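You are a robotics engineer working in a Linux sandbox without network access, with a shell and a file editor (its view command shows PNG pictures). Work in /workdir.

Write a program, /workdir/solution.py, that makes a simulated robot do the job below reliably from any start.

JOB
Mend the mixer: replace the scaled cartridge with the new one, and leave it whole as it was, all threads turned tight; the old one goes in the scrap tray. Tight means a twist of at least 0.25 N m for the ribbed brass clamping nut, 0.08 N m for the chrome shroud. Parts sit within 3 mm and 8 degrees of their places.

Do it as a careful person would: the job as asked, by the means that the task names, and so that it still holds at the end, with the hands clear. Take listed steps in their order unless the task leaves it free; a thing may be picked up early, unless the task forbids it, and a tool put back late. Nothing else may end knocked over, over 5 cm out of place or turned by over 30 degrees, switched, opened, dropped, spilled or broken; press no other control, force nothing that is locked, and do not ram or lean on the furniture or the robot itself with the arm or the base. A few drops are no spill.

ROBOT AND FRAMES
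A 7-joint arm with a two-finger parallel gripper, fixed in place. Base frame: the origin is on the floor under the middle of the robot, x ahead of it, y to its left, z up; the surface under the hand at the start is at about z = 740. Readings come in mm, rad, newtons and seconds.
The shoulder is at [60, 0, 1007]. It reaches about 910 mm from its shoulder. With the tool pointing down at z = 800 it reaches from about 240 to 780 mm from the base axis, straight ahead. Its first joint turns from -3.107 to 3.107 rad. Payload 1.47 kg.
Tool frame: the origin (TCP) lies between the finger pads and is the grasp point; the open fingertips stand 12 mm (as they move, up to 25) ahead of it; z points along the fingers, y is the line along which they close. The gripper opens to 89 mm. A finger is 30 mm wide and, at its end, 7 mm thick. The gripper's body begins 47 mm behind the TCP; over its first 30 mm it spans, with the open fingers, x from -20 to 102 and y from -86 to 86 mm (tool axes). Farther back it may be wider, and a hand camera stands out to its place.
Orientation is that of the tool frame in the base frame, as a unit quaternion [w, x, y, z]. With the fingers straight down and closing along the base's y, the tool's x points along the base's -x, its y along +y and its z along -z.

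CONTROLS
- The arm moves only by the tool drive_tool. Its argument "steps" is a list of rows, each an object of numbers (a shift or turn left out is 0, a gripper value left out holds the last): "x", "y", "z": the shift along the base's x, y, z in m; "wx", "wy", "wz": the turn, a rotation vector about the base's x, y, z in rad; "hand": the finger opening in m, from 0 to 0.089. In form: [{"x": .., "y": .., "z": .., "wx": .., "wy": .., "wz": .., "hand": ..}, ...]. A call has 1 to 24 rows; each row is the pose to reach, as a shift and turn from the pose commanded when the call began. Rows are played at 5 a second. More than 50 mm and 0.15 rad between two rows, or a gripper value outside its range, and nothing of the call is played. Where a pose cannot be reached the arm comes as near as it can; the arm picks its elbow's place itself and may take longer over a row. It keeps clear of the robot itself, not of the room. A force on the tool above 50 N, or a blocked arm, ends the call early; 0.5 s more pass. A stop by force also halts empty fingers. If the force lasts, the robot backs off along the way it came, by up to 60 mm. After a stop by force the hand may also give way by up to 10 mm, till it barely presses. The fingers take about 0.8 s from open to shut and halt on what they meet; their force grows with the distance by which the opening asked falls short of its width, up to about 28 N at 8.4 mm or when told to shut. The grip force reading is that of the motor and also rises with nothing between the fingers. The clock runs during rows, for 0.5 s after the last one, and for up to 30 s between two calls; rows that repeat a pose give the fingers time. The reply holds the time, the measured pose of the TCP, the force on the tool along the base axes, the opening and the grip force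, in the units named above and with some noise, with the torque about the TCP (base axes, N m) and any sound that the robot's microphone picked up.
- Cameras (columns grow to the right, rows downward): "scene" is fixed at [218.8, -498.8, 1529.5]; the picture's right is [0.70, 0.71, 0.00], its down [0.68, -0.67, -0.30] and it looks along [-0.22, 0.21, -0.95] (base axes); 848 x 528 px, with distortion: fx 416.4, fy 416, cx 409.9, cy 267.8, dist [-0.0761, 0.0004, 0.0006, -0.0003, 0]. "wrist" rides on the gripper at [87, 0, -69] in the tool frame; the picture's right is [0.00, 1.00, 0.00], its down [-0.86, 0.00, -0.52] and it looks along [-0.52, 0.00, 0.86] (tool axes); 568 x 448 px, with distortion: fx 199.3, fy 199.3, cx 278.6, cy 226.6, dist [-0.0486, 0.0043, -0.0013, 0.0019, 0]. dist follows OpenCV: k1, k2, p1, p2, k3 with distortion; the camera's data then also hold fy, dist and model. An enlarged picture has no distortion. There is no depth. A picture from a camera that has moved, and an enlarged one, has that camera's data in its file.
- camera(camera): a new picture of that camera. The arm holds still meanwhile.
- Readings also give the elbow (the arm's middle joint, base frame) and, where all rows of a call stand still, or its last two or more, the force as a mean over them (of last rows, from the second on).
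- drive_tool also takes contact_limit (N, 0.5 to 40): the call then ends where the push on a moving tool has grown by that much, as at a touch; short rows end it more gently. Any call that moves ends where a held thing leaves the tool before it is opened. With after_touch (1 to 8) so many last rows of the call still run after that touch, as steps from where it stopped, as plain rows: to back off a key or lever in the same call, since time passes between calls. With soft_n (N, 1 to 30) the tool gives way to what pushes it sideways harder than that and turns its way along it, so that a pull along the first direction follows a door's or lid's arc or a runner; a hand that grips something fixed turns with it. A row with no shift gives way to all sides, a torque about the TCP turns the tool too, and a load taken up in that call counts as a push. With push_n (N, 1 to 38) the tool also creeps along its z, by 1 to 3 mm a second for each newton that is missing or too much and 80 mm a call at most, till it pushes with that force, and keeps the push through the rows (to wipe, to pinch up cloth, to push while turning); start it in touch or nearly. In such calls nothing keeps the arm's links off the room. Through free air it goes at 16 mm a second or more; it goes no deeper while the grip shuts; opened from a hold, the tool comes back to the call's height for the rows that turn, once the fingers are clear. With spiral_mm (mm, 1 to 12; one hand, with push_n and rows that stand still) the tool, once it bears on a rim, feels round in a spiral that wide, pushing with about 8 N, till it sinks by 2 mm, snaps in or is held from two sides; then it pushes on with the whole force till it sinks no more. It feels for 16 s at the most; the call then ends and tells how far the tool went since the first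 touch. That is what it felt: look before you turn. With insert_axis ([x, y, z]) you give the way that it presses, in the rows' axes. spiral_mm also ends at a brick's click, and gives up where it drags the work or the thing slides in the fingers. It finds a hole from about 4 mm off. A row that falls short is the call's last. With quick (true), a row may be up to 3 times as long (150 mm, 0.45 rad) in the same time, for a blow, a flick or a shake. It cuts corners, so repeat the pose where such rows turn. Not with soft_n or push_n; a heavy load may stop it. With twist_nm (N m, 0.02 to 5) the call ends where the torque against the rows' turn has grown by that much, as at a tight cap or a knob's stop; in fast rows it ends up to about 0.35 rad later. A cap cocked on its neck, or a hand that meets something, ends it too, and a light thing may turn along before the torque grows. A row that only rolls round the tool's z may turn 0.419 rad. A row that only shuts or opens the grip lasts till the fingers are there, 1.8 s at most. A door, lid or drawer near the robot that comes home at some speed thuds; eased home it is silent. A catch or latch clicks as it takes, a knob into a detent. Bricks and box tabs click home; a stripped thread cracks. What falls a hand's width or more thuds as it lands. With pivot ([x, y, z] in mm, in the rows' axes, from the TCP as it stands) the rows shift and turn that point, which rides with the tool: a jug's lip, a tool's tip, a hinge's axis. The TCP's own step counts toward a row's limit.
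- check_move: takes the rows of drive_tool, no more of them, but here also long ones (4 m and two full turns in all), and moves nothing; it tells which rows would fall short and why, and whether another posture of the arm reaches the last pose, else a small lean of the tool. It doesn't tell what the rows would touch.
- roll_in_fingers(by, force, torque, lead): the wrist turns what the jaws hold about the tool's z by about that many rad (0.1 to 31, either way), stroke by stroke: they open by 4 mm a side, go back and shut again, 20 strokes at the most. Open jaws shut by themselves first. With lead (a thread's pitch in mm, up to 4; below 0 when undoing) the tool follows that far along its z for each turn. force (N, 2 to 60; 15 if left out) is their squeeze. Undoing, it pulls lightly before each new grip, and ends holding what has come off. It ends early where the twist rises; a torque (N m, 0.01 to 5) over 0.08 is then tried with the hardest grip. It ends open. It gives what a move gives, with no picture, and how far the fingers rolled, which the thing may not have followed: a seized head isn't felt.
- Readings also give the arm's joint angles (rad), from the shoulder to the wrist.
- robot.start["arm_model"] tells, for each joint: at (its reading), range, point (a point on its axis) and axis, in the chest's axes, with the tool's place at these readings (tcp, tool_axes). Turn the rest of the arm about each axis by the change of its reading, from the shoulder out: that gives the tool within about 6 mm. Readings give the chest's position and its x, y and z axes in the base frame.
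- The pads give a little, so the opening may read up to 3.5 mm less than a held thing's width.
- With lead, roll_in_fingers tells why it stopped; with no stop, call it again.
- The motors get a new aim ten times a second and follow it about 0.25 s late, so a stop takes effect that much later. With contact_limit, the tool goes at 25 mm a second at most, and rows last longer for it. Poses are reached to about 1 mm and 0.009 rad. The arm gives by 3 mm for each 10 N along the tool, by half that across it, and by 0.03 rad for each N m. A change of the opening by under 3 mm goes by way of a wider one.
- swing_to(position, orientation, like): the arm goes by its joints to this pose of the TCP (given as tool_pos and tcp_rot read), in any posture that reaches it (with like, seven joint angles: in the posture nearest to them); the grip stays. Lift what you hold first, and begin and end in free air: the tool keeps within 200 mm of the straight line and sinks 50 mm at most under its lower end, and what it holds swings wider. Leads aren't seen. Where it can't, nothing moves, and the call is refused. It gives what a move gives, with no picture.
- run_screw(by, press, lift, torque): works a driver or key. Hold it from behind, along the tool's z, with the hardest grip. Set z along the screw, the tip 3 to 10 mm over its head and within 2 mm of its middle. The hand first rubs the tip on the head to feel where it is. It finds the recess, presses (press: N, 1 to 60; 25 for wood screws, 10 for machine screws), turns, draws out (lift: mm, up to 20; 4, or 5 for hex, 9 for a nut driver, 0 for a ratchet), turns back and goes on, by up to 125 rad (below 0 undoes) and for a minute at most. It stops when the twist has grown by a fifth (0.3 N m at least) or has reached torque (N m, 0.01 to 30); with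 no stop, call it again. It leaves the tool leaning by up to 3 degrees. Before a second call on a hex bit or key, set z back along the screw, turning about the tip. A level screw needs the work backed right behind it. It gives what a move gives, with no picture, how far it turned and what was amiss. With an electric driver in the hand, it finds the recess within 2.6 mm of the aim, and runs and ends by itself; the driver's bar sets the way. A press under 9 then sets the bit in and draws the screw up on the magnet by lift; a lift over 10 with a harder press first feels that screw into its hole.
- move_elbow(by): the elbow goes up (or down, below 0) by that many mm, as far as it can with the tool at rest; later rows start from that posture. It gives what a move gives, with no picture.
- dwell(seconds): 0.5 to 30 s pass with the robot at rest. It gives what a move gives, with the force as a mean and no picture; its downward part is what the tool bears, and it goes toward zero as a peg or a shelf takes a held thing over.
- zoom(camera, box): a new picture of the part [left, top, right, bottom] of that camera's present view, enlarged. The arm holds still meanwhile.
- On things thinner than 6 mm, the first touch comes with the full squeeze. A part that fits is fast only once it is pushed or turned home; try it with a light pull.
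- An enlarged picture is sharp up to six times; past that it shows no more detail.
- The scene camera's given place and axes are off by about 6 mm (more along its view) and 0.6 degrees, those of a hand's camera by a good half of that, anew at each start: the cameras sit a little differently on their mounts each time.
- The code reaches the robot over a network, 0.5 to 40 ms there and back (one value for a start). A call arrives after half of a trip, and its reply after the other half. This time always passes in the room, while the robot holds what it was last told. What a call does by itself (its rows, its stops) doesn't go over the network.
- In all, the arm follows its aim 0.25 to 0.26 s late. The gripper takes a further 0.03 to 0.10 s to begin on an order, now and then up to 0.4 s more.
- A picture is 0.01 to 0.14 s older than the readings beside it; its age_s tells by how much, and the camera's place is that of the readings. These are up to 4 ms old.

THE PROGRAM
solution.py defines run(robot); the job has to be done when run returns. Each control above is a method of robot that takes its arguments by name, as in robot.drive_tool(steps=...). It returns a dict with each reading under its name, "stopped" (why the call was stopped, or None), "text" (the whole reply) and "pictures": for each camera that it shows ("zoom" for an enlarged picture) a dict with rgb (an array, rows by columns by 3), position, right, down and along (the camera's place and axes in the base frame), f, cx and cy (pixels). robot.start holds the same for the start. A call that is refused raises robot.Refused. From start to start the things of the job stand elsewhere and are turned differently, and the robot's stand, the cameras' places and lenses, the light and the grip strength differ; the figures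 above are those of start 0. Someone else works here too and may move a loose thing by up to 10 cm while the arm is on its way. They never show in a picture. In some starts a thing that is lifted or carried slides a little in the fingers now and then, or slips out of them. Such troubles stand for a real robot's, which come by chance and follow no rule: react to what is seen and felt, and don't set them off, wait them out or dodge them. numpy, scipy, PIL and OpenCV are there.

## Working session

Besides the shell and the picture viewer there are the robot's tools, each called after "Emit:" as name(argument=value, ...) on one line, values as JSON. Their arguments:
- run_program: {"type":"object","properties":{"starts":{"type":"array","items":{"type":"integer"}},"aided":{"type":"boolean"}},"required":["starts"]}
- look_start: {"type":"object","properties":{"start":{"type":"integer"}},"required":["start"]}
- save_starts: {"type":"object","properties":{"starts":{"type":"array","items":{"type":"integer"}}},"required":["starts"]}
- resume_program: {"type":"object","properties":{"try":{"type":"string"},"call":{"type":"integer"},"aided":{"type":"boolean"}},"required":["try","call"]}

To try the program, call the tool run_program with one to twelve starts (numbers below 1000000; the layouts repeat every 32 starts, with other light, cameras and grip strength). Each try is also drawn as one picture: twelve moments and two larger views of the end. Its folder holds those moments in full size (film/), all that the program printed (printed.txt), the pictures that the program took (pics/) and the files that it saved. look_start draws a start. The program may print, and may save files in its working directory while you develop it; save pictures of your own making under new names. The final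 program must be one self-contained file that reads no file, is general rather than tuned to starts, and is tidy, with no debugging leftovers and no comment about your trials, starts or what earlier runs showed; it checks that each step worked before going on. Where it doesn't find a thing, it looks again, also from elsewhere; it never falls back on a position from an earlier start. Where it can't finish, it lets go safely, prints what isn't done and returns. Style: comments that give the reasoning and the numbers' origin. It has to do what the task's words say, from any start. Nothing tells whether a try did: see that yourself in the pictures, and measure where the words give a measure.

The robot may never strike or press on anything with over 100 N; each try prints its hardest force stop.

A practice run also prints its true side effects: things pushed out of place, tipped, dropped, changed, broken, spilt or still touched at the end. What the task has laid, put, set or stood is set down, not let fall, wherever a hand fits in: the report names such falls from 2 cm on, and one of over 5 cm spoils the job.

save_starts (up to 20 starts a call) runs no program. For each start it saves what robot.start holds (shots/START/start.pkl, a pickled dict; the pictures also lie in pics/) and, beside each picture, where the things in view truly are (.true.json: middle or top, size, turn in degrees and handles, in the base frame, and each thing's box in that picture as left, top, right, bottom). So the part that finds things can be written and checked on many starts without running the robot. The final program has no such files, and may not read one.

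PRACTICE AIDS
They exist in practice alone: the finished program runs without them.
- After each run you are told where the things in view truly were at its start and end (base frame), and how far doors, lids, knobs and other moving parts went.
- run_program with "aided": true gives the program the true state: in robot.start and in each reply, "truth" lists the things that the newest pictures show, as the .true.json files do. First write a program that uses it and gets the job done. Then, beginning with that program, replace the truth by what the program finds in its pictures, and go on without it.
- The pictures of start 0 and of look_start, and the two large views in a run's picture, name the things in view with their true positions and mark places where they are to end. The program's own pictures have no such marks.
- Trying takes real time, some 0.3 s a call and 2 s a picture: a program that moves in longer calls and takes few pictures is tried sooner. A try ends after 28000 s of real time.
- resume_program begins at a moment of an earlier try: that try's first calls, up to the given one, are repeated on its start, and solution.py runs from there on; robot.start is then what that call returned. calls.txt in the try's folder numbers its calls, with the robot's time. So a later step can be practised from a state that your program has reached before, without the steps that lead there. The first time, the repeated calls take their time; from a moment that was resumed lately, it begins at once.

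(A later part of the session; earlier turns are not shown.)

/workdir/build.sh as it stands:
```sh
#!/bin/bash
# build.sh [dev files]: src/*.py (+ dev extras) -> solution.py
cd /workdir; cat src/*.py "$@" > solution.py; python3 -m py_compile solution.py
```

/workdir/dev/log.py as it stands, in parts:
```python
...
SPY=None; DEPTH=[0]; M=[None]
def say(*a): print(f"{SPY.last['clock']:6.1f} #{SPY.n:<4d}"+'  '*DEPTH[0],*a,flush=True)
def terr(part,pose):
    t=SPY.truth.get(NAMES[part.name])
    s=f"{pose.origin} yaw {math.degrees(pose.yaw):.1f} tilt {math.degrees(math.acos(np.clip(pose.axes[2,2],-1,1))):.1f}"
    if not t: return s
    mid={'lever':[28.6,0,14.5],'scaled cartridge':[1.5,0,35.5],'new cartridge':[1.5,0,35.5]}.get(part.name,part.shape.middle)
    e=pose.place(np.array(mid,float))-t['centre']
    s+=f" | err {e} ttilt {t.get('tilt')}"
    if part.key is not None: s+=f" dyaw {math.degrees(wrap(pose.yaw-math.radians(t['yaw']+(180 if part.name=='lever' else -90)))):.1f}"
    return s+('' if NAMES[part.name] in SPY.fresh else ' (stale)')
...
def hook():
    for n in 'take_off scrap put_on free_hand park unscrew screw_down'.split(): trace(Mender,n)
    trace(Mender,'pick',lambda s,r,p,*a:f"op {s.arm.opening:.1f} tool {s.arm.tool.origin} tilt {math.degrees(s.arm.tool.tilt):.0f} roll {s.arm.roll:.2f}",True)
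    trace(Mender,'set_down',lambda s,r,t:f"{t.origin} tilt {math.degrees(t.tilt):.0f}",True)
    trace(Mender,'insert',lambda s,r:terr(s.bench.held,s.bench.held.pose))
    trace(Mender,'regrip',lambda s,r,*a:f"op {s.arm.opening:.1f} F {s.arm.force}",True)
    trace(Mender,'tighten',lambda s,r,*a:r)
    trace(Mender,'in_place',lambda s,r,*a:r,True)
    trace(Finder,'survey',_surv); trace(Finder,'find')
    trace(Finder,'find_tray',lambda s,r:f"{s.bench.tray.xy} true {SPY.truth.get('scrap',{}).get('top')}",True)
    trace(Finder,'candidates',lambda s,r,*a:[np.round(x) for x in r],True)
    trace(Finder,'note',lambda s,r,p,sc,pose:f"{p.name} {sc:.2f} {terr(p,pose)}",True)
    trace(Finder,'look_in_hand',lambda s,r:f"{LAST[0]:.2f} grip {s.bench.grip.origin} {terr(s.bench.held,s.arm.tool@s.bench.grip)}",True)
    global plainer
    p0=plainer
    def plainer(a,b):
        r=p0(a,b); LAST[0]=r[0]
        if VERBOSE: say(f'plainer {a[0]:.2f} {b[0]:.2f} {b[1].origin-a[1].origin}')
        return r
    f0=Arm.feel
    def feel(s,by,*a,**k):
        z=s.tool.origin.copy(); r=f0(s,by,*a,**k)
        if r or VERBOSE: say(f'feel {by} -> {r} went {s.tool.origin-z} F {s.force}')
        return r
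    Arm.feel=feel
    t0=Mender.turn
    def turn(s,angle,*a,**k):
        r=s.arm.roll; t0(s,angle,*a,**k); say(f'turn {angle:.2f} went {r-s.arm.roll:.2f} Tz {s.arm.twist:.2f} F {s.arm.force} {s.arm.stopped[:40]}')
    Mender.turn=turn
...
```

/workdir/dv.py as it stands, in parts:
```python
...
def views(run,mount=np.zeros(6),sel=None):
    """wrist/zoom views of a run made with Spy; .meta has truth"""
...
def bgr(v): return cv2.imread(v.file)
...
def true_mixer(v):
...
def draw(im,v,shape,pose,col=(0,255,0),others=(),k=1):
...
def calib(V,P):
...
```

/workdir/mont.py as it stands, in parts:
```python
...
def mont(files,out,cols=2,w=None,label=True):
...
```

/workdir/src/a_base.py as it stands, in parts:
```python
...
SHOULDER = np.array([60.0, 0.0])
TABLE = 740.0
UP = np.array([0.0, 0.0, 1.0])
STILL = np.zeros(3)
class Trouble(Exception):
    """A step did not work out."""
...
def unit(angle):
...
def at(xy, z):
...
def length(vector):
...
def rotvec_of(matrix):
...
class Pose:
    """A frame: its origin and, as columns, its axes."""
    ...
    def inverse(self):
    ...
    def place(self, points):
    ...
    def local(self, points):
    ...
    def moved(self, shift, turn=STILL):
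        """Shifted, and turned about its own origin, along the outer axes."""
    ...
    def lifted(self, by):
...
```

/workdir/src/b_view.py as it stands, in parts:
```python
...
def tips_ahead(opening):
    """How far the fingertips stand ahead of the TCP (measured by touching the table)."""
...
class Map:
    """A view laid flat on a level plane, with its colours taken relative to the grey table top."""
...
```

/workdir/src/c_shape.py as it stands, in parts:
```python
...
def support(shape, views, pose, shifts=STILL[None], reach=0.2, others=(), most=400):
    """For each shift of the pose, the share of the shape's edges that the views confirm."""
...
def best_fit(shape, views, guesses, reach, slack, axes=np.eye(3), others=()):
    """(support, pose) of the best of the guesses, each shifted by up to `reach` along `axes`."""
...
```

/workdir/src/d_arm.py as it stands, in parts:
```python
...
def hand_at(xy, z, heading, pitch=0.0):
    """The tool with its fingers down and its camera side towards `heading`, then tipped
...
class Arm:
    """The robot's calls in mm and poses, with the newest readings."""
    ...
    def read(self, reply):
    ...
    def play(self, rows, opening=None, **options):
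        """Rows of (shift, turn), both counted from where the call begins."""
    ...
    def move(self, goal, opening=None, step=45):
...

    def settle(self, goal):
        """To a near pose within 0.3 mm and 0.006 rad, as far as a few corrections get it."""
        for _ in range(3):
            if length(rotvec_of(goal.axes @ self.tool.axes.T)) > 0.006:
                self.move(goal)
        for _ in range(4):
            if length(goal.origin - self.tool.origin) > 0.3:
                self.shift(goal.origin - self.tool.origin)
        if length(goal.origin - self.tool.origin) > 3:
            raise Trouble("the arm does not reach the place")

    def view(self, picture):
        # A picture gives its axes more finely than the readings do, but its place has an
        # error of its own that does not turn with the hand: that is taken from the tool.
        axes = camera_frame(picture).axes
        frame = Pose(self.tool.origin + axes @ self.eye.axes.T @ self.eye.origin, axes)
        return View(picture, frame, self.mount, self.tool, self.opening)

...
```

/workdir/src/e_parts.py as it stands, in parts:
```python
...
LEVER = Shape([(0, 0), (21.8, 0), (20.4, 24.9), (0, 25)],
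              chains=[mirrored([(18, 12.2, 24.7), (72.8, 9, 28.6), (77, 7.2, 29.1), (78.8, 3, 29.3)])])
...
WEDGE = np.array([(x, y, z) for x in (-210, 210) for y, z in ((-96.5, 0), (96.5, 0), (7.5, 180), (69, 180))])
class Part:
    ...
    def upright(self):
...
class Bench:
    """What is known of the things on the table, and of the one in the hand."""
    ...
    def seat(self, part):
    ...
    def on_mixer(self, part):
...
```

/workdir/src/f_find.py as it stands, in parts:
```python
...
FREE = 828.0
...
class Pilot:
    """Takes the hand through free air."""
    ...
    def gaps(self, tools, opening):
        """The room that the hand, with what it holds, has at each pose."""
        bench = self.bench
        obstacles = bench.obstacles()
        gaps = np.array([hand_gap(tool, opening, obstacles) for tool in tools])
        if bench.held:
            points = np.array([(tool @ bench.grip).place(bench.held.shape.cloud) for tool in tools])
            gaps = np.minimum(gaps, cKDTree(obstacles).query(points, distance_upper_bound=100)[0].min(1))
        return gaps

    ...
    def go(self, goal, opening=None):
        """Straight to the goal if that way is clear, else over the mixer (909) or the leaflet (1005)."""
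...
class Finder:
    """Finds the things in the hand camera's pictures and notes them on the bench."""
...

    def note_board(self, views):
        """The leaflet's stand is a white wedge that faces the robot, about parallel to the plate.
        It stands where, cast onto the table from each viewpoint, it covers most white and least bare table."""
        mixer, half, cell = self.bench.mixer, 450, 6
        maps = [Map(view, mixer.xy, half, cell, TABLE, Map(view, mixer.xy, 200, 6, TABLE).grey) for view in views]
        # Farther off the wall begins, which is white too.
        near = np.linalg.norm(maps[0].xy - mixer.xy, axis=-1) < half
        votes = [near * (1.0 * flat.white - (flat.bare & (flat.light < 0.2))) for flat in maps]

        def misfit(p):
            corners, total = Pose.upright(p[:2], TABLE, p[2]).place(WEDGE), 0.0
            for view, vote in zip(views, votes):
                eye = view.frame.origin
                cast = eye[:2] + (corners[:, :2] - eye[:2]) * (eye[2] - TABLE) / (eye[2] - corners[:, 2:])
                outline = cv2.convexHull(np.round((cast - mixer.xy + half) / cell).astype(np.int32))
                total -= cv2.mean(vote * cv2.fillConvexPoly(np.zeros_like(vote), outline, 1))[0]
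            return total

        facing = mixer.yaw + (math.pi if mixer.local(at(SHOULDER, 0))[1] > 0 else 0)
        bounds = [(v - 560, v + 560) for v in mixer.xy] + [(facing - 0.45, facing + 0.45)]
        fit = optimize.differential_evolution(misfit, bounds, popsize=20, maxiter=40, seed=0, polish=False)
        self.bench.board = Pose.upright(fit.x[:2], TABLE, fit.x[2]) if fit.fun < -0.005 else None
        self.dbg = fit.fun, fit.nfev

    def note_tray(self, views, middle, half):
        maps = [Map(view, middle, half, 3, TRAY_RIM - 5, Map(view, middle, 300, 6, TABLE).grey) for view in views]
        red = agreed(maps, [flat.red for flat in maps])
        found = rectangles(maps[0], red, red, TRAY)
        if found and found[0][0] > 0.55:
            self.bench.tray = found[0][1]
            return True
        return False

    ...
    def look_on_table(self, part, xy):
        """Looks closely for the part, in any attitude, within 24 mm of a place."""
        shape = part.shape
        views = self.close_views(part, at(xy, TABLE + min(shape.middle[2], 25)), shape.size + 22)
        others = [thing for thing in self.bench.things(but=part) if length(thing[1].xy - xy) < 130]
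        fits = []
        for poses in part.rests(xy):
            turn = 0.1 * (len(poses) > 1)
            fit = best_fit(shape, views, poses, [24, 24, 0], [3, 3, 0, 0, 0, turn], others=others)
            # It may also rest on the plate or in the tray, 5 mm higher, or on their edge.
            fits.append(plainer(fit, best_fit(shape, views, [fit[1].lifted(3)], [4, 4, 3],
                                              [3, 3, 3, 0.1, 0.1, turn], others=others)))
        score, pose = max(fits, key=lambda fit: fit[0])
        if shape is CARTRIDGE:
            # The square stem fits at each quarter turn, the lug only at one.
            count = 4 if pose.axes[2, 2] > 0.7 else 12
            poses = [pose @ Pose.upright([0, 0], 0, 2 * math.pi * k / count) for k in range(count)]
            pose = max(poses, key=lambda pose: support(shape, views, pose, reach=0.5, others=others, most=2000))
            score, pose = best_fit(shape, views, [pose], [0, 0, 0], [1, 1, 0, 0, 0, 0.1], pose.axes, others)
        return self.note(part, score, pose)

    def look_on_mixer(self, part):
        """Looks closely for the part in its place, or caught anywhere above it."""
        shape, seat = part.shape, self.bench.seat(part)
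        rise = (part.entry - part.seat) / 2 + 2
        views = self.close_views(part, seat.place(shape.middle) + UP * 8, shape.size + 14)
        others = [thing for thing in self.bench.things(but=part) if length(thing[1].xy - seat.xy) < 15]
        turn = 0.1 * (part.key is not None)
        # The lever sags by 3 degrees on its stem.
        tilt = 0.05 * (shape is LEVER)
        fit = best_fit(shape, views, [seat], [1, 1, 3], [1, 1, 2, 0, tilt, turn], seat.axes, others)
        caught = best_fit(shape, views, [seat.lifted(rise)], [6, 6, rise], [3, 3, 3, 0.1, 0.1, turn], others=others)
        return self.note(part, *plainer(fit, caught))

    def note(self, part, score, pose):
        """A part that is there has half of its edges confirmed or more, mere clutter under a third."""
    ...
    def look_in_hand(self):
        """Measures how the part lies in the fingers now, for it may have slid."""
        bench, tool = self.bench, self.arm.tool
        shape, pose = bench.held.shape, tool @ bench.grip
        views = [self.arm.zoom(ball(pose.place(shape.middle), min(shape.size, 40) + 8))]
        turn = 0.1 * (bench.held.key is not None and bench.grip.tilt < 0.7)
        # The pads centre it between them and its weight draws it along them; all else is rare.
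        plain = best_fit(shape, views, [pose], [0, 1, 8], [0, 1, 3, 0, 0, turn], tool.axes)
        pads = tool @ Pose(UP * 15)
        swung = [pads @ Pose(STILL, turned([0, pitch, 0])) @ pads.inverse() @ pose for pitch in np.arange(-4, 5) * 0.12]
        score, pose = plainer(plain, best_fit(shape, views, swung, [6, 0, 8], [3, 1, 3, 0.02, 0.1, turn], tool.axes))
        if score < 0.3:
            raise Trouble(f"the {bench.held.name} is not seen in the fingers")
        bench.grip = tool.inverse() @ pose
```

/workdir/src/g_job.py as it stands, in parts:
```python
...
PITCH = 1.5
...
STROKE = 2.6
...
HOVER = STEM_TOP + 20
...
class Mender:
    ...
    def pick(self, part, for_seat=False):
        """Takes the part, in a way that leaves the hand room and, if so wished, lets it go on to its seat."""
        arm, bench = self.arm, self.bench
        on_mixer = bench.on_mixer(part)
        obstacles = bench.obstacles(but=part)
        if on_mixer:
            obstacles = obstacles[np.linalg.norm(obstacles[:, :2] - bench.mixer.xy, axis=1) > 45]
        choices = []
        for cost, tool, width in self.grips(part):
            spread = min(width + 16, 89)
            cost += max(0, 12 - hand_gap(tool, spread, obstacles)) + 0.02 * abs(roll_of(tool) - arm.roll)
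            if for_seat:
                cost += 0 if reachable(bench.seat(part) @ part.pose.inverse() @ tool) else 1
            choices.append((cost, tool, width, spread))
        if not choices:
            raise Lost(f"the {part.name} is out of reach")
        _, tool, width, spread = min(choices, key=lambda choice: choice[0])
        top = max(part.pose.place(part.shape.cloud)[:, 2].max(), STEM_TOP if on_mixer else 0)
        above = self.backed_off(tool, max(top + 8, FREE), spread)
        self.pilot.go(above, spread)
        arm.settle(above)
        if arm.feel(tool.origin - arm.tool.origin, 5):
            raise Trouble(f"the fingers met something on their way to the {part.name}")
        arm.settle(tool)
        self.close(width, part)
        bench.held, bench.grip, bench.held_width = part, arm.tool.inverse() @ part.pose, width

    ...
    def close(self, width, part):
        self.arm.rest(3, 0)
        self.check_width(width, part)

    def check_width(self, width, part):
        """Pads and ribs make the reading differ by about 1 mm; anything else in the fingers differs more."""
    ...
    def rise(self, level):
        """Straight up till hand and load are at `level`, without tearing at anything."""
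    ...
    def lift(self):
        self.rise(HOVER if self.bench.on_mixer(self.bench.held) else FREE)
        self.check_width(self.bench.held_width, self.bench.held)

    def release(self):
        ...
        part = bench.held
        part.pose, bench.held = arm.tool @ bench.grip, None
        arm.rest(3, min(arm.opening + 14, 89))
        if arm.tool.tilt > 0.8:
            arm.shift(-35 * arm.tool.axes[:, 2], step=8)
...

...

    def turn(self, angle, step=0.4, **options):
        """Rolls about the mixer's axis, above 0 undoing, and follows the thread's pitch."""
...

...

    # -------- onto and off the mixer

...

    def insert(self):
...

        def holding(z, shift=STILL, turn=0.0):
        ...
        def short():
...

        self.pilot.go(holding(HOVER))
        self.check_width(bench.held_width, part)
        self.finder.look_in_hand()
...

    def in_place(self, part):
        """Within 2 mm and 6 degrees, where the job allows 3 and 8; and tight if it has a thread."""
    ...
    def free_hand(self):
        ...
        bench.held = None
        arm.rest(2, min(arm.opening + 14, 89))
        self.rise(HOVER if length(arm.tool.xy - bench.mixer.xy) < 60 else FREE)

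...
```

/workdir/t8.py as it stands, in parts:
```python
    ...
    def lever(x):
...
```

View /workdir/v/a.png

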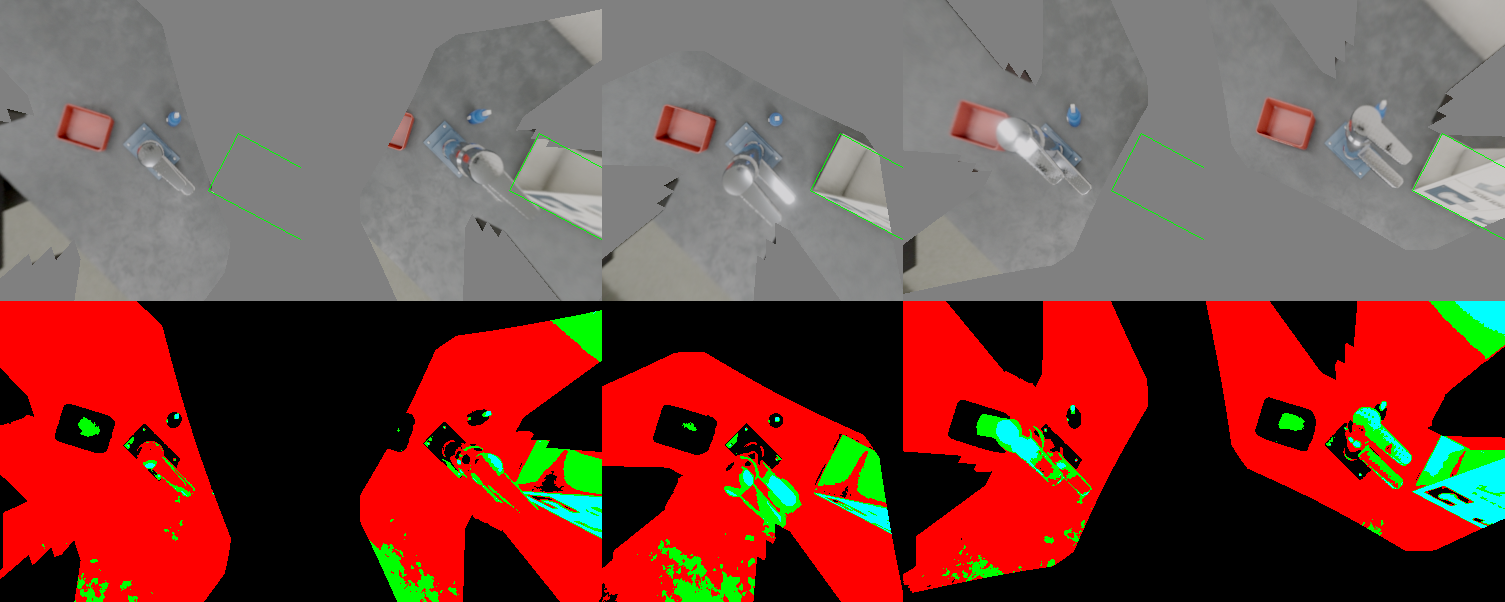

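```bash
cd /workdir && python3 - <<'EOF'
s=open('src/f_find.py').read()
s=s.replace("""        votes = [near * (1.0 * flat.white - (flat.bare & (flat.light < 0.2))) for flat in maps]""","""        # Its shaded inside is only a little lighter than the table.
        votes = [near * (1.0 * (flat.light > 0.2) - (flat.bare & (flat.light < 0.1))) for flat in maps]""")
open('src/f_find.py','w').write(s)
EOF
python3 t16.py; sed -n 1,40p runs/021_start3/calls.txt | tr '\n' ';'; grep -n "" /dev/null; python3 - <<'EOF'
import re
L=[l.split() for l in open('/workdir/runs/021_start3/calls.txt')]
import numpy as np
t=np.array([float(l[1]) for l in L if len(l)>3 and l[2]=='s']); d=np.diff(t)
print(len(d), [(a,int(((d>a)&(d<=b)).sum()),round(d[(d>a)&(d<=b)].sum())) for a,b in ((-1,.3),(.3,1.3),(1.3,2),(2,3),(3,5),(5,50))])
EOF
```

```text
016_start10 board [-5.58  6.71] -0 corner [5.57 6.06 0.  ] [ 104.72 -157.85    0.  ] (np.float64(-0.09236436998377265), 1440) 1.0s
016_start18 [ 612.94 -858.88] (np.float64(-0.027454936187009345), 1980) 1.2s
016_start19 board [-3.11 13.85] -2 corner [7.32 6.97 0.  ] [ 163.49 -149.54    0.  ] (np.float64(-0.06968992588044384), 1200) 1.0s
016_start2 board [-0.7   6.72] -0 corner [ 2.59 -5.89  0.  ] [  43.54 -238.12    0.  ] (np.float64(-0.085215560721021), 1800) 1.2s
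016_start23 board [-4.34  6.04] -3 corner [6.29 8.02 0.  ] [208.52 -37.94   0.  ] (np.float64(-0.10578483399850884), 1320) 0.8s
016_start24 board [-2.25  2.41] -0 corner [2.29 2.07 0.  ] [ 30.13 -73.44   0.  ] (np.float64(-0.20731546861979738), 1260) 0.9s
016_start26 board [-4.43  6.03] 1 corner [9.42 0.72 0.  ] [ 122.13 -136.44    0.  ] (np.float64(-0.04061225384851542), 1980) 1.1s
016_start3 board [ 255.36 -777.71] 6 corner [-773.   -210.48    0.  ] [   7.24 -221.09    0.  ] (np.float64(-0.07271610894259024), 900) 0.6s
016_start4 board [-2.09  5.43] -0 corner [ 5.03 -2.14  0.  ] [ 69.7  -69.42   0.  ] (np.float64(-0.23599842112188063), 1260) 0.8s
016_start5 board [  13.39 -735.72] -21 corner [-790.32 -159.83    0.  ] [  -0.11 -231.17    0.  ] (np.float64(-0.10433752905574319), 900) 0.6s
021_start3 board [ 203.17 -779.3 ] 3 corner [-779.92 -154.26    0.  ] [   7.24 -221.09    0.  ] (np.float64(-0.09109249594316039), 960) 0.6s
1 8.0 s drive_tool;2 10.9 s drive_tool;3 11.0 s camera;4 11.9 s zoom;5 17.5 s drive_tool;6 17.5 s camera;7 17.6 s zoom;8 21.5 s drive_tool;9 21.5 s camera;10 21.6 s zoom;11 25.6 s drive_tool;12 25.6 s camera;13 25.6 s zoom;14 29.6 s drive_tool;15 29.6 s camera;16 29.7 s zoom;17 38.1 s drive_tool;18 39.2 s drive_tool;19 40.3 s drive_tool;20 41.5 s drive_tool;21 42.6 s drive_tool;22 43.7 s drive_tool;23 46.1 s drive_tool;24 47.2 s drive_tool;25 48.3 s drive_tool;26 49.5 s drive_tool;27 50.6 s drive_tool;28 52.1 s drive_tool;29 54.7 s drive_tool;30 54.7 s zoom;31 56.9 s drive_tool;32 59.5 s drive_tool;33 61.0 s drive_tool;34 65.2 s drive_tool;35 67.3 s drive_tool;36 68.8 s drive_tool;37 70.7 s drive_tool;38 72.5 s drive_tool;39 74.8 s drive_tool;40 76.0 s drive_tool;601 [(-1, 57, 2), (0.3, 299, 337), (1.3, 95, 155), (2, 49, 122), (3, 89, 362), (5, 12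, 86)]
```

```bash
cd /workdir && python3 - <<'EOF'
s=open('src/f_find.py').read()
a=s.index("    def note_board(self, views):"); b=s.index("    def note_tray(")
s=s[:a]+'''    def note_board(self, views):
        """The leaflet's stand is a white wedge behind the mixer, about parallel to the plate. It stands
        where, cast onto the table from each viewpoint, it covers most white and least bare table."""
        half, cell = 450, 6
        back = self.bench.mixer
        if back.local(at(SHOULDER, 0))[1] > 0:
            back = back @ Pose.upright([0, 0], 0, math.pi)
        maps = [Map(view, back.xy, half, cell, TABLE, Map(view, back.xy, 200, 6, TABLE).grey) for view in views]
        # Beyond the table's edges floor and wall are light too. The stand's shaded inside is barely so.
        cells = maps[0].xy - back.xy
        near = (np.linalg.norm(cells, axis=-1) < half) & (cells @ back.axes[:2, 1] > -120)
        votes = [near * (1.0 * (flat.light > 0.2) - (flat.bare & (flat.light < 0.1))) for flat in maps]

        def misfit(p):
            corners, total = (back @ Pose.upright(p[:2], 0, p[2])).place(WEDGE), 0.0
            for view, vote in zip(views, votes):
                eye = view.frame.origin
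                cast = eye[:2] + (corners[:, :2] - eye[:2]) * (eye[2] - TABLE) / (eye[2] - corners[:, 2:])
                outline = cv2.convexHull(np.round((cast - back.xy + half) / cell).astype(np.int32))
                total -= np.mean(vote * cv2.fillConvexPoly(np.zeros_like(vote), outline, 1))
            return total

        fit = optimize.differential_evolution(misfit, [(-600, 600), (60, 500), (-0.45, 0.45)],
                                              popsize=25, maxiter=40, seed=0, polish=False)
        self.bench.board = back @ Pose.upright(fit.x[:2], 0, fit.x[2]) if fit.fun < -0.005 else None

'''+s[b:]
open('src/f_find.py','w').write(s)
EOF
sed -i 's/,f.dbg,/,/' t16.py; python3 t16.py; grep -n "mean" -m3 runs/020_start3/printed.txt | cut -c1-400; cat dev/e_chk.py; cut -c1-250 runs/020_start3/printed.txt | head -40
```

```text
016_start10 board [0.31 7.63] -1 corner [5.75 0.47 0.  ] [ 104.72 -157.85    0.  ] 1.6s
016_start18 [ 610.76 -856.67] 2.1s
016_start19 board [-4.35  8.82] -0 corner [6.71 6.05 0.  ] [ 163.49 -149.54    0.  ] 1.2s
016_start2 board [0.36 8.  ] 0 corner [ 1.61 -9.49  0.  ] [  43.54 -238.12    0.  ] 1.5s
016_start23 board [-6.39  7.18] -2 corner [8.66 6.42 0.  ] [208.52 -37.94   0.  ] 0.8s
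016_start24 board [-2.72  3.01] -0 corner [2.55 2.73 0.  ] [ 30.13 -73.44   0.  ] 1.1s
016_start26 board [-5.15  7.05] -1 corner [4.98 5.83 0.  ] [ 122.13 -136.44    0.  ] 1.1s
016_start3 board [-0.57  6.71] -1 corner [4.05 1.59 0.  ] [   7.24 -221.09    0.  ] 1.1s
016_start4 board [-4.54  3.61] -1 corner [5.1  2.58 0.  ] [ 69.7  -69.42   0.  ] 1.2s
016_start5 board [0.24 3.54] -1 corner [0.55 1.2  0.  ] [  -0.11 -231.17    0.  ] 1.0s
021_start3 board [-1.66  7.18] -0 corner [6.06 1.83 0.  ] [   7.24 -221.09    0.  ] 0.9s
def run(robot):
    a=Arm(robot); b=bearing(a.tool.xy-SHOULDER)
    a.move(hand_at(SHOULDER+450*unit(b),1000,b)); a.rest(2)
    def chk(g):
        rows=[(g.lifted(100).origin-a.tool.origin,rotvec_of(g.axes@a.tool.axes.T)),(g.origin-a.tool.origin,rotvec_of(g.axes@a.tool.axes.T))]
        return robot.check_move(steps=[dict(zip(("x","y","z","wx","wy","wz"),map(float,(*(s/1000),*t)))) for s,t in rows])
    o=chk(hand_at(SHOULDER+500*unit(b),775,b)); print({k:v for k,v in o.items()})
    o=chk(hand_at(SHOULDER+900*unit(b),775,b)); print({k:v for k,v in o.items()}); ok=chk(hand_at(SHOULDER+500*unit(b),775,b))['text']
    for r in (400,480,560,640,720):
        print(r,[(l,chk(hand_at(SHOULDER+r*unit(b),775,b,math.radians(l)))['text']==ok) for l in (-30,-20,55,60,65,70,75,80)])
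    print(chk(hand_at(SHOULDER+480*unit(b),775,b,1.3))['text'])
    for r in (400,520,620):
        out=[]
        for h in (-2.4,-1.6,-.8,.8,1.6,2.4):
            g=hand_at(SHOULDER+r*unit(b),775,b+h); g=g.moved(STILL,g.axes[:,1]*.45); out.append((h,round(g.axes[2,0],2),chk(g)['text']==ok))
        print(r,out)
{'stopped': None, 'text': 'every row is in reach', 'every row is in reach': '', 'truth': [{'name': 'new cartridge', 'centre': [415.0, 219.0, 776.0], 'size': [35.0, 38.0, 72.0], 'yaw': 45.0, 'tilt': 0, 'foot_top_z': [740.0, 812.0]}, {'name': 'chrome m
{'stopped': None, 'text': 'would fall short: row 1, 2 (row 1: the arm is stretched; short by 205.0 mm and 0.0 rad; no clear posture reaches the last pose from here)', 'would fall short': 'row 1, 2 (row 1: the arm is stretched; short by 205.0 mm and 0
400 [(-30, True), (-20, True), (55, True), (60, True), (65, True), (70, False), (75, False), (80, False)]
480 [(-30, True), (-20, True), (55, True), (60, True), (65, True), (70, True), (75, True), (80, True)]
560 [(-30, True), (-20, True), (55, True), (60, True), (65, True), (70, True), (75, True), (80, True)]
640 [(-30, False), (-20, False), (55, True), (60, True), (65, True), (70, True), (75, True), (80, True)]
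720 [(-30, False), (-20, False), (55, True), (60, True), (65, True), (70, True), (75, True), (80, True)]
every row is in reach
400 [(-2.4, np.float64(0.43), True), (-1.6, np.float64(0.43), True), (-0.8, np.float64(0.43), True), (0.8, np.float64(0.43), True), (1.6, np.float64(0.43), True), (2.4, np.float64(0.43), True)]
520 [(-2.4, np.float64(0.43), True), (-1.6, np.float64(0.43), True), (-0.8, np.float64(0.43), True), (0.8, np.float64(0.43), True), (1.6, np.float64(0.43), True), (2.4, np.float64(0.43), True)]
620 [(-2.4, np.float64(0.43), True), (-1.6, np.float64(0.43), True), (-0.8, np.float64(0.43), True), (0.8, np.float64(0.43), True), (1.6, np.float64(0.43), True), (2.4, np.float64(0.43), True)]
```

```bash
cd /workdir && python3 - <<'EOF'
def sub(path,old,new):
    s=open(path).read(); assert s.count(old)==1,(path,old,s.count(old)); open(path,'w').write(s.replace(old,new))
def between(path,a,b,new):
    s=open(path).read(); i=s.index(a); j=s.index(b,i); open(path,'w').write(s[:i]+new+s[j:])
between('src/d_arm.py',"    def settle(self, goal):","    def view(self",'''    def settle(self, goal, within=0.8):
        """To a near pose. A move lands within about 0.7 mm and 0.009 rad; a few corrections halve that."""
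        for _ in range(2):
            if length(rotvec_of(goal.axes @ self.tool.axes.T)) > 0.02 * within:
                self.move(goal)
        for _ in range(3):
            if length(goal.origin - self.tool.origin) > within:
                self.shift(goal.origin - self.tool.origin)
        if length(goal.origin - self.tool.origin) > 3:
            raise Trouble("the arm does not reach the place")

''')
g='src/g_job.py'
sub(g,"""        self.pilot.go(above, spread)
        arm.settle(above)
""","""        self.pilot.go(above, spread)
        arm.settle(above, 2)
""")
sub(g,"        self.arm.rest(3, 0)\n","        self.arm.rest(2, 0)\n")
sub(g,"        arm.rest(3, min(arm.opening + 14, 89))\n","        arm.rest(2, min(arm.opening + 14, 89))\n")
between(g,"    def turn(self, angle","    # -------- onto and off",'''    def turn(self, angle, step=0.4, rise=0.0, **options):
        """Rolls about the mixer's axis, above 0 undoing, and follows the thread's pitch."""
        count = math.ceil(abs(angle) / step)
        angles = [angle * min(k / count, 1) for k in range(1, count + 1 + Arm.LINGER)]
        self.arm.play([(UP * (rise + PITCH * a / (2 * math.pi)), UP * a) for a in angles], **options)

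    def regrip(self, part, roll):
        """Opens, rolls the last joint to `roll` and grips again, square on the axis."""
        arm, bench = self.arm, self.bench
        bench.held, part.pose = None, bench.seat(part)
        place = part.pose.place(UP * (part.bite + tips_ahead(part.width)))
        count = math.ceil(abs(arm.roll - roll) / 0.4) + 1
        shares = np.minimum(np.arange(count + 1 + Arm.LINGER) / count, 1)
        arm.play([(t * (place - arm.tool.origin), t * UP * (arm.roll - roll)) for t in shares], part.width + 12)
        arm.settle(hand_at(place, place[2], arm.tool.yaw))
        self.close(part.width, part)
        bench.held, bench.grip = part, arm.tool.inverse() @ part.pose

    def unscrew(self, part):
        """The shroud has 1.5 turns of thread and the nut 3, and a stroke makes 0.8."""
        arm = self.arm
        part.tightened = False
        for _ in range(8):
            # 1.2 mm of stretch is a pull of 3 N, which lifts the part off the end of its thread.
            self.turn(max(arm.roll + STROKE, 0.1), rise=1.2)
            for pull in (1.5, 2.0):
                arm.shift(UP * pull)
                if arm.force[2] < -3.5:
                    break
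            else:
                return
            self.regrip(part, STROKE)
        raise Trouble(f"the {part.name} does not come off its thread")

    def screw_down(self, part):
        for _ in range(9):
            self.regrip(part, -STROKE)
            # It is pressed on by 1 mm, 3 N. In rows of 0.15 the turn ends 10 degrees after
            # the twist has risen, which both threads bear.
            for press in (1.0, 0.0):
                self.turn(0.1 - STROKE, step=0.15, rise=-press, twist_nm=0.45 * part.twist)
                if self.arm.stopped:
                    if self.tighten(part):
                        return
                    break
        raise Trouble(f"the {part.name} does not get tight")

    def tighten(self, part):
        """Turns on by 2 degrees at a time till the twist is there. Single readings scatter by up to 0.2 N m,
        so four count together. Where a weak grip slips first, three quarters of the aim are still
        well over what the job asks."""
        twists = []
        while not part.tightened and len(twists) < 18:
            self.turn(-0.035)
            twists.append(self.arm.twist)
            part.tightened = sum(twists[-4:]) / 4 > part.twist or sum(twists[-10:]) / 10 > 0.75 * part.twist
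        return part.tightened

''')
between(g,"        self.pilot.go(holding(HOVER))\n","    def in_place(",'''        # The fits have under 1 mm of play. A part that is caught stays 10 mm short or more, one on its thread 5
        # at most. The spiral's 8 N would tip a thin ring in the fingers, so that is tried to each side instead.
        thin = part.waist is None
        for attempt, turn in enumerate((0.0, 0.05, -0.05, 0.0, 0.1, -0.1)):
            shift = at(unit(2.4 * attempt), 0) * 0.8 * (thin and attempt > 0)
            turn *= part.key is not None
            self.pilot.go(holding(HOVER))
            self.finder.look_in_hand()
            arm.settle(holding(HOVER, shift, turn), 0.5)
            touched = arm.feel(holding(part.entry, shift, turn).origin - arm.tool.origin, 3)
            arm.settle(holding(part.seat + short() + 2 * touched, shift, turn), 0.35)
            if not arm.feel(-8 * UP, 3, step=1):
                arm.feel(-(short() + 4) * UP, 3, step=2.5)
            if short() > 7.5 and not thin:
                arm.rest(3, push_n=10, spiral_mm=3)
            if short() < 7.5:
                break
            self.lift()
        else:
            raise Trouble(f"the {part.name} does not go on")
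        if part.key is not None:
            # Cartridge and lever are a push fit.
            arm.rest(3, push_n=15)
        part.pose = arm.tool @ bench.grip

''')
sub(g,"""        self.rise(HOVER if self.bench.on_mixer(self.bench.held) else FREE)
        self.check_width(self.bench.held_width, self.bench.held)
""","""        bench = self.bench
        bench.held.pose = self.arm.tool @ bench.grip
        self.rise(HOVER if bench.on_mixer(bench.held) else FREE)
        self.check_width(bench.held_width, bench.held)
""")
f='src/f_find.py'
sub(f,"""        return self.note(part, score, pose)

    def look_on_mixer""","""        # It may have been moved between the pictures, so the last one must show it too.
        return self.note(part, min(score, support(shape, views[-1:], pose, others=others)[0] + 0.12), pose)

    def look_on_mixer""")
sub(f,"""        fit = best_fit(shape, views, [seat], [1, 1, 3], [1, 1, 2, 0, tilt, turn], seat.axes, others)
        caught = best_fit(shape, views, [seat.lifted(rise)], [6, 6, rise], [3, 3, 3, 0.1, 0.1, turn], others=others)
""","""        seats = [seat.moved(STILL, UP * k * turn / 3) for k in (range(-6, 7) if turn else [0])]
        fit = best_fit(shape, views, seats, [1, 1, 3], [1, 1, 2, 0, tilt, turn], seat.axes, others)
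        caught = best_fit(shape, views, [pose.lifted(rise) for pose in seats], [6, 6, rise],
                          [3, 3, 3, 0.1, 0.1, turn], others=others)
""")
sub(f,"""        shape, pose = bench.held.shape, tool @ bench.grip
""","""        if abs(self.arm.opening - bench.held_width) > 2.5:
            raise Trouble(f"the fingers do not hold the {bench.held.name}")
        shape, pose = bench.held.shape, tool @ bench.grip
""")
sub('dev/log.py',"[28.6,0,14.5]","[28.6,0,16]")
sub('dev/log.py',"    t0=Mender.turn\n","""    r0=Arm.rest
    def rest(s,*a,**k):
        z=s.tool.origin.copy(); r0(s,*a,**k)
        if k: say(f'rest {k} went {s.tool.origin-z} F {s.force} {s.stopped[:80]} | {SPY.last["text"].splitlines()[0][:160]}')
    Arm.rest=rest
    t0=Mender.turn
""")
EOF
cat > t18.py <<'EOF'
from dv import *
# lever on the mixer: yaw search
V0=views('021_start3',sel=lambda i,f,m:0<i<11 and 'zoom' in f); P=true_mixer(V0[0]); p,mount,off=calib(V0,P)
V=views('021_start3',mount,sel=lambda i,f,m:m['n'] in(599,601))
b=Bench(); b.mixer=Pose.upright(p[:2],740,p[2])
for q in b.cover+[b.new]: q.pose=b.seat(q)
class A: pass
f=Finder(Pilot(A(),b)); f.close_views=lambda *a:V; f.note=lambda part,s,pose:print(s,pose.origin,math.degrees(pose.yaw),math.degrees(pose.tilt)) or setattr(part,'pose',pose)
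f.look_on_mixer(b.lever); print(V[-1].truth['chrome mixer lever'])
mont([draw(cv2.resize(bgr(v),None,fx=1.5,fy=1.5),v,LEVER,b.lever.pose,k=1.5) for v in V],'v/a.png',2)
EOF
python3 t18.py
```

```text
0.7469001979456944 [564.72 400.76 874.86] 95.41769993508292 1.5021737885418005
{'name': 'chrome mixer lever', 'centre': [563.0, 429.0, 892.0], 'size': [101.0, 43.0, 31.0], 'yaw': -85.0, 'tilt': 1, 'foot_top_z': [875.0, 908.0]}
```

View /workdir/v/a.png

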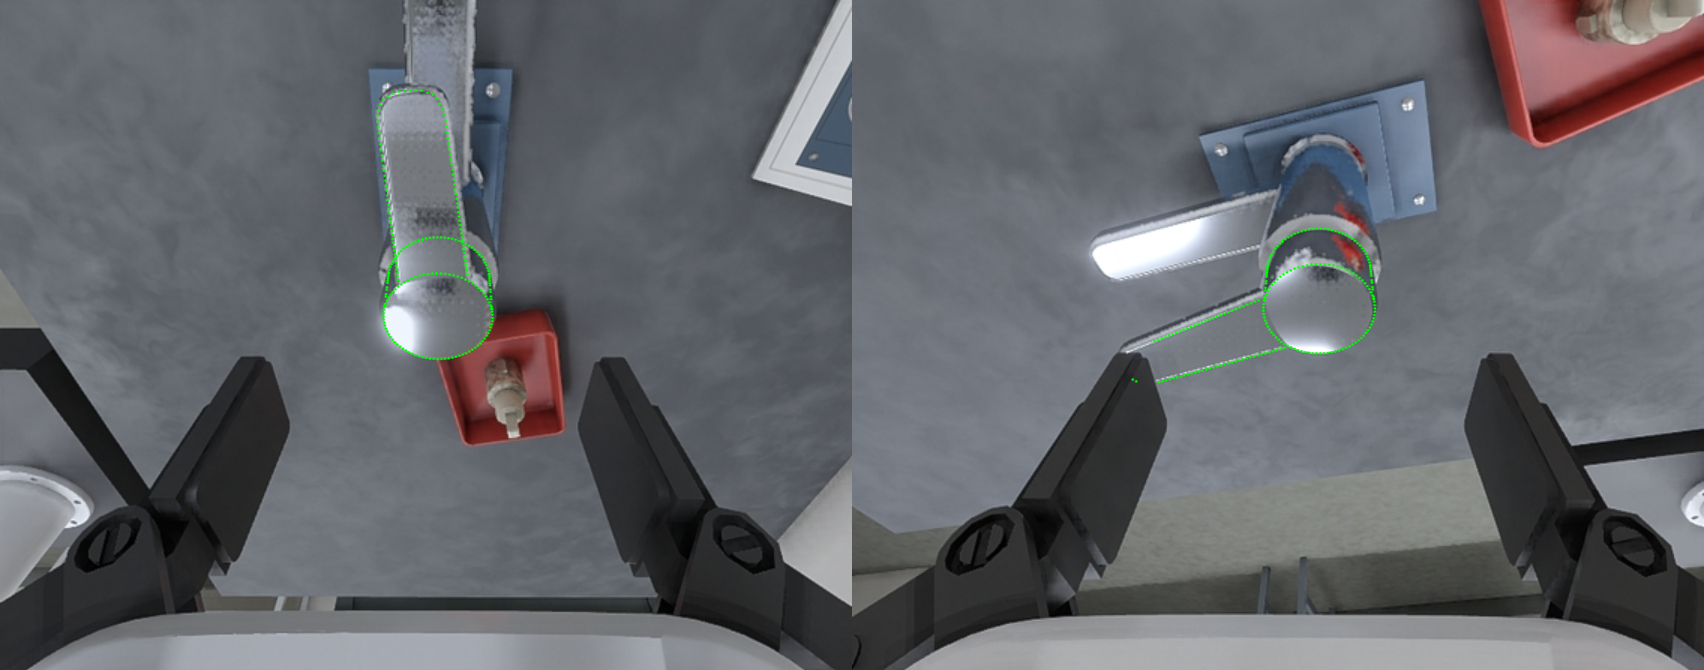

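```bash
cd /workdir && ./build.sh dev/rec.py dev/log.py
```

```text
(no output)
```

Emit:
run_program(starts=[26,4], aided=true)

```text
start 26: the program ran to its end; ended at 910 s after 426 calls; force stops 0; side effects: none; picture: runs/022_start26/film.png
truly, at the start (base frame, mm): new cartridge middle [719.0, 416.0, 776.0], turned 101.0 degrees; chrome mixer lever middle [565.0, 429.0, 891.0], turned -90.0 degrees; chrome shroud middle [565.0, 400.0, 847.0], turned -90.0 degrees; scrap top [510.0, 184.0, 744.0], turned 72.0 degrees
truly, at the end (base frame, mm): chrome mixer lever middle [566.0, 429.0, 891.0], turned -91.0 degrees; chrome shroud middle [565.0, 400.0, 847.0], turned 66.0 degrees; scaled cartridge middle [509.0, 183.0, 780.0], turned -16.0 degrees; scrap top [510.0, 184.0, 744.0], turned 72.0 degrees; scrap tray middle [510.0, 184.0, 757.0], turned 72.0 degrees
1 39.7] [563.6 400.8 912.1] yaw 89.8 tilt 0.4 | err [-0.2  0.7  0.2] ttilt 1 cpu 0.5
 769.5 #368      feel [-0. -0. -8.] -> True went [-0.6  0.1 -2.4] F [ 0.1  0.1 -0.2]
 789.6 #369      rest {'push_n': 10, 'spiral_mm': 3} went [  0.9  -0.9 -42.5] F [-0.2  0.2  6. ]  | clock: 789.6
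 789.6 #369    = insert [564.1 398.1 821.4] yaw 90.7 tilt 1.5 | err [-0.3 -1.5 -1.5] ttilt 0 cpu 0.7
 789.6 #369    screw_down shroud
 794.9 #372      = regrip op 53.2 F [-0.1  0.3  0.4] cpu 0.0
 799.2 #373      turn -2.50 went -2.32 Tz 0.05 F [-0.8 -1.1  3.5] 
 803.6 #374      turn -2.50 went -2.32 Tz -0.01 F [-0.8 -0.3  3.9] 
 812.1 #379      = regrip op 53.8 F [-0.6 -1.4  0.5] cpu 0.0
 816.5 #380      turn -2.50 went -2.34 Tz 0.00 F [-2.3 -2.1  2.7] 
 819.6 #381      turn -2.50 went -1.60 Tz -0.15 F [0.3 0.6 1.1] stopped in row 13: the torque grew by th
 819.6 #381      tighten shroud
 820.7 #382        turn -0.04 went -0.02 Tz 0.15 F [ 0.6 -0.2  0.4] 
 821.8 #383        turn -0.04 went -0.04 Tz 0.13 F [-2.6 -1.3  1.1] 
 823.0 #384        turn -0.04 went -0.03 Tz 0.17 F [-0.1 -0.2  0.1] 
 824.1 #385        turn -0.04 went -0.02 Tz 0.44 F [-0.1 -0.   0.1] 
 825.2 #386        turn -0.04 went -0.03 Tz 0.48 F [-0.1  0.3 -0.2] 
 825.2 #386      = tighten True cpu 0.0
 828.0 #388  put_on shroud False
 828.0 #388    find shroud
 835.2 #392      = note shroud 0.62 [564.8 400.4 820.4] yaw 90.1 tilt 0.0 | err [-0.2  0.4  0.5] ttilt 0 cpu 0.0
 835.2 #392    = in_place True cpu 0.0
 835.2 #392  put_on lever True
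 835.2 #392    find lever
 845.8 #398      = note lever 0.72 [417.5 400.8 738.4] yaw 137.7 tilt 1.7 | err [ 0.1  0.6 -1.4] ttilt 0 dyaw -1.3 cpu 0.0
 845.8 #398    = in_place False cpu 0.0
 872.3 #405    = pick op 43.5 tool [418.1 400.8 764.4] tilt 0 roll -1.34 cpu 0.2
 877.0 #406    insert 
 882.3 #410      = look_in_hand 0.62 grip [ 0.4  0.3 25.8] [565.3 399.7 911.2] yaw 90.4 tilt 0.2 | err [ 0.  -0.7 -0.9] ttilt 2 dyaw -0.6 cpu 0.5
 894.6 #418      feel [ -0.   -0.  -16.6] -> True went [  0.2  -0.3 -12.7] F [ 0.6 -0.4  0. ]
 895.7 #419      rest {'push_n': 15} went [ 0.1  0.1 -0.1] F [-1.4 -2.6  9.1]  | clock: 895.7
 895.7 #419    = insert [565.6 400.2 874.8] yaw 89.9 tilt 0.6 | err [ 0.5 -0.3 -1.1] ttilt 1 dyaw -1.1 cpu 0.7
 898.7 #421  put_on lever False
 898.7 #421    find lever
 904.3 #425      = note lever 0.71 [564.9 400.  875.1] yaw 89.6 tilt 0.1 | err [-0.9 -0.3  0.1] ttilt 3 dyaw 0.6 cpu 0.0
 904.3 #425    = in_place True cpu 0.0
The mixer is mended.
 910.5 #426  end

start 4: the program ran to its end; ended at 860 s after 335 calls; force stops 0; side effects: none; picture: runs/022_start4/film.png
truly, at the start (base frame, mm): new cartridge middle [377.0, -585.0, 776.0], turned -146.0 degrees; chrome mixer lever middle [350.0, -520.0, 891.0], turned -135.0 degrees; chrome shroud middle [329.0, -541.0, 847.0], turned -135.0 degrees; scrap top [99.0, -659.0, 744.0], turned -126.0 degrees
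truly, at the end (base frame, mm): new cartridge middle [53.0, -492.0, 758.0], turned -91.0 degrees; white slip washer middle [323.0, -280.0, 742.0], turned -118.0 degrees; red stop ring middle [435.0, -365.0, 743.0], turned -115.0 degrees; chrome mixer lever middle [287.0, -381.0, 756.0], turned -153.0 degrees; ribbed brass clamping nut middle [154.0, -392.0, 756.0], turned -101.0 degrees; chrome shroud middle [166.0, -522.0, 767.0], turned 62.0 degrees; scaled cartridge middle [101.0, -660.0, 780.0], turned 112.0 degrees; scrap top [99.0, -659.0, 744.0], turned -126.0 degrees; scrap tray middle [99.0, -659.0, 757.0], turned -126.0 degrees
   = look_in_hand 0.59 grip [-39.5  -0.4  21.5] [  17.3 -491.7  847.4] yaw 89.6 tilt 90.0 | err [-0.2  1.8 -1.9] ttilt 90 dyaw -89.4 cpu 0.6
 686.8 #275    park 
 695.9 #278        feel [ -0.  -0. -22.] -> True went [  0.2   0.  -13.4] F [-0.4  0.7  0.2]
 698.7 #280      = set_down [  59.4 -492.5  777.5] tilt 5 cpu 0.0
 698.7 #280  put_on new cartridge False
 698.7 #280    find new cartridge
 709.9 #286      = note new cartridge 0.66 [  17.9 -492.6  757.7] yaw -89.9 tilt 90.0 | err [ 0.4  0.7 -1.6] ttilt 90 dyaw 91.1 cpu 0.0
 709.9 #286    = in_place False cpu 0.0
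 735.9 #291    = pick op 34.4 tool [  60.2 -492.6  775.5] tilt 5 roll -1.47 cpu 0.1
 740.4 #293    = look_in_hand 0.58 grip [-40.6  -0.3  21.2] [  17.6 -493.3  847.4] yaw -89.7 tilt 89.9 | err [ 0.1 -0.  -1.8] ttilt 90 dyaw 91.3 cpu 0.5
 740.4 #293    park 
 749.5 #296        feel [ -0.  -0. -22.] -> True went [  0.8  -0.3 -12.9] F [ 0.  -0.4  1.4]
 752.7 #298      = set_down [  60.4 -492.3  776.8] tilt 5 cpu 0.0
 752.7 #298  put_on new cartridge False
 752.7 #298    find new cartridge
 763.9 #304      = note new cartridge 0.66 [  19.  -491.3  758.2] yaw 89.0 tilt 90.0 | err [ 0.5  1.9 -1. ] ttilt 90 dyaw -89.0 cpu 0.0
 763.9 #304    = in_place False cpu 0.0
 789.3 #309    = pick op 34.3 tool [  60.4 -492.6  776.2] tilt 5 roll -1.45 cpu 0.2
 793.9 #311    = look_in_hand 0.58 grip [-39.8  -0.2  21.7] [  18.4 -492.1  847.2] yaw 89.0 tilt 90.0 | err [-0.1  2.1 -1. ] ttilt 90 dyaw -89.0 cpu 0.5
 793.9 #311    park 
 802.7 #314        feel [ -0.  -0. -22.] -> True went [  0.4  -0.1 -11.7] F [0.5 0.5 1. ]
 805.6 #316      = set_down [  59.6 -492.4  777.5] tilt 5 cpu 0.0
 805.6 #316  put_on new cartridge False
 805.6 #316    find new cartridge
 816.7 #322      = note new cartridge 0.63 [  18.7 -492.3  758.2] yaw 89.6 tilt 90.0 | err [ 0.2  2.2 -1.1] ttilt 90 dyaw -89.4 cpu 0.0
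 816.7 #322    = in_place False cpu 0.0
 843.1 #328    = pick op 34.5 tool [  59.9 -493.2  775.5] tilt 5 roll -1.47 cpu 0.1
 847.6 #330    = look_in_hand 0.57 grip [-39.6  -0.2  20.6] [  18.8 -493.3  848.6] yaw 89.8 tilt 90.1 | err [ 0.3  2.2 -1.7] ttilt 90 dyaw -88.2 cpu 0.7
 847.6 #330    park 
 856.7 #333        feel [ -0.  -0. -22.] -> True went [ -0.2   0.2 -12.8] F [ 0.2 -0.2 -0.2]
 859.5 #335      = set_down [  59.3 -492.4  776.7] tilt 5 cpu 0.0
Stopped: it did not work in ten goes. Not done: fit the new cartridge; fit the slip washer; fit the clamping nut; fit the stop ring; fit the shroud; fit the lever.
 859.5 #335  end
```

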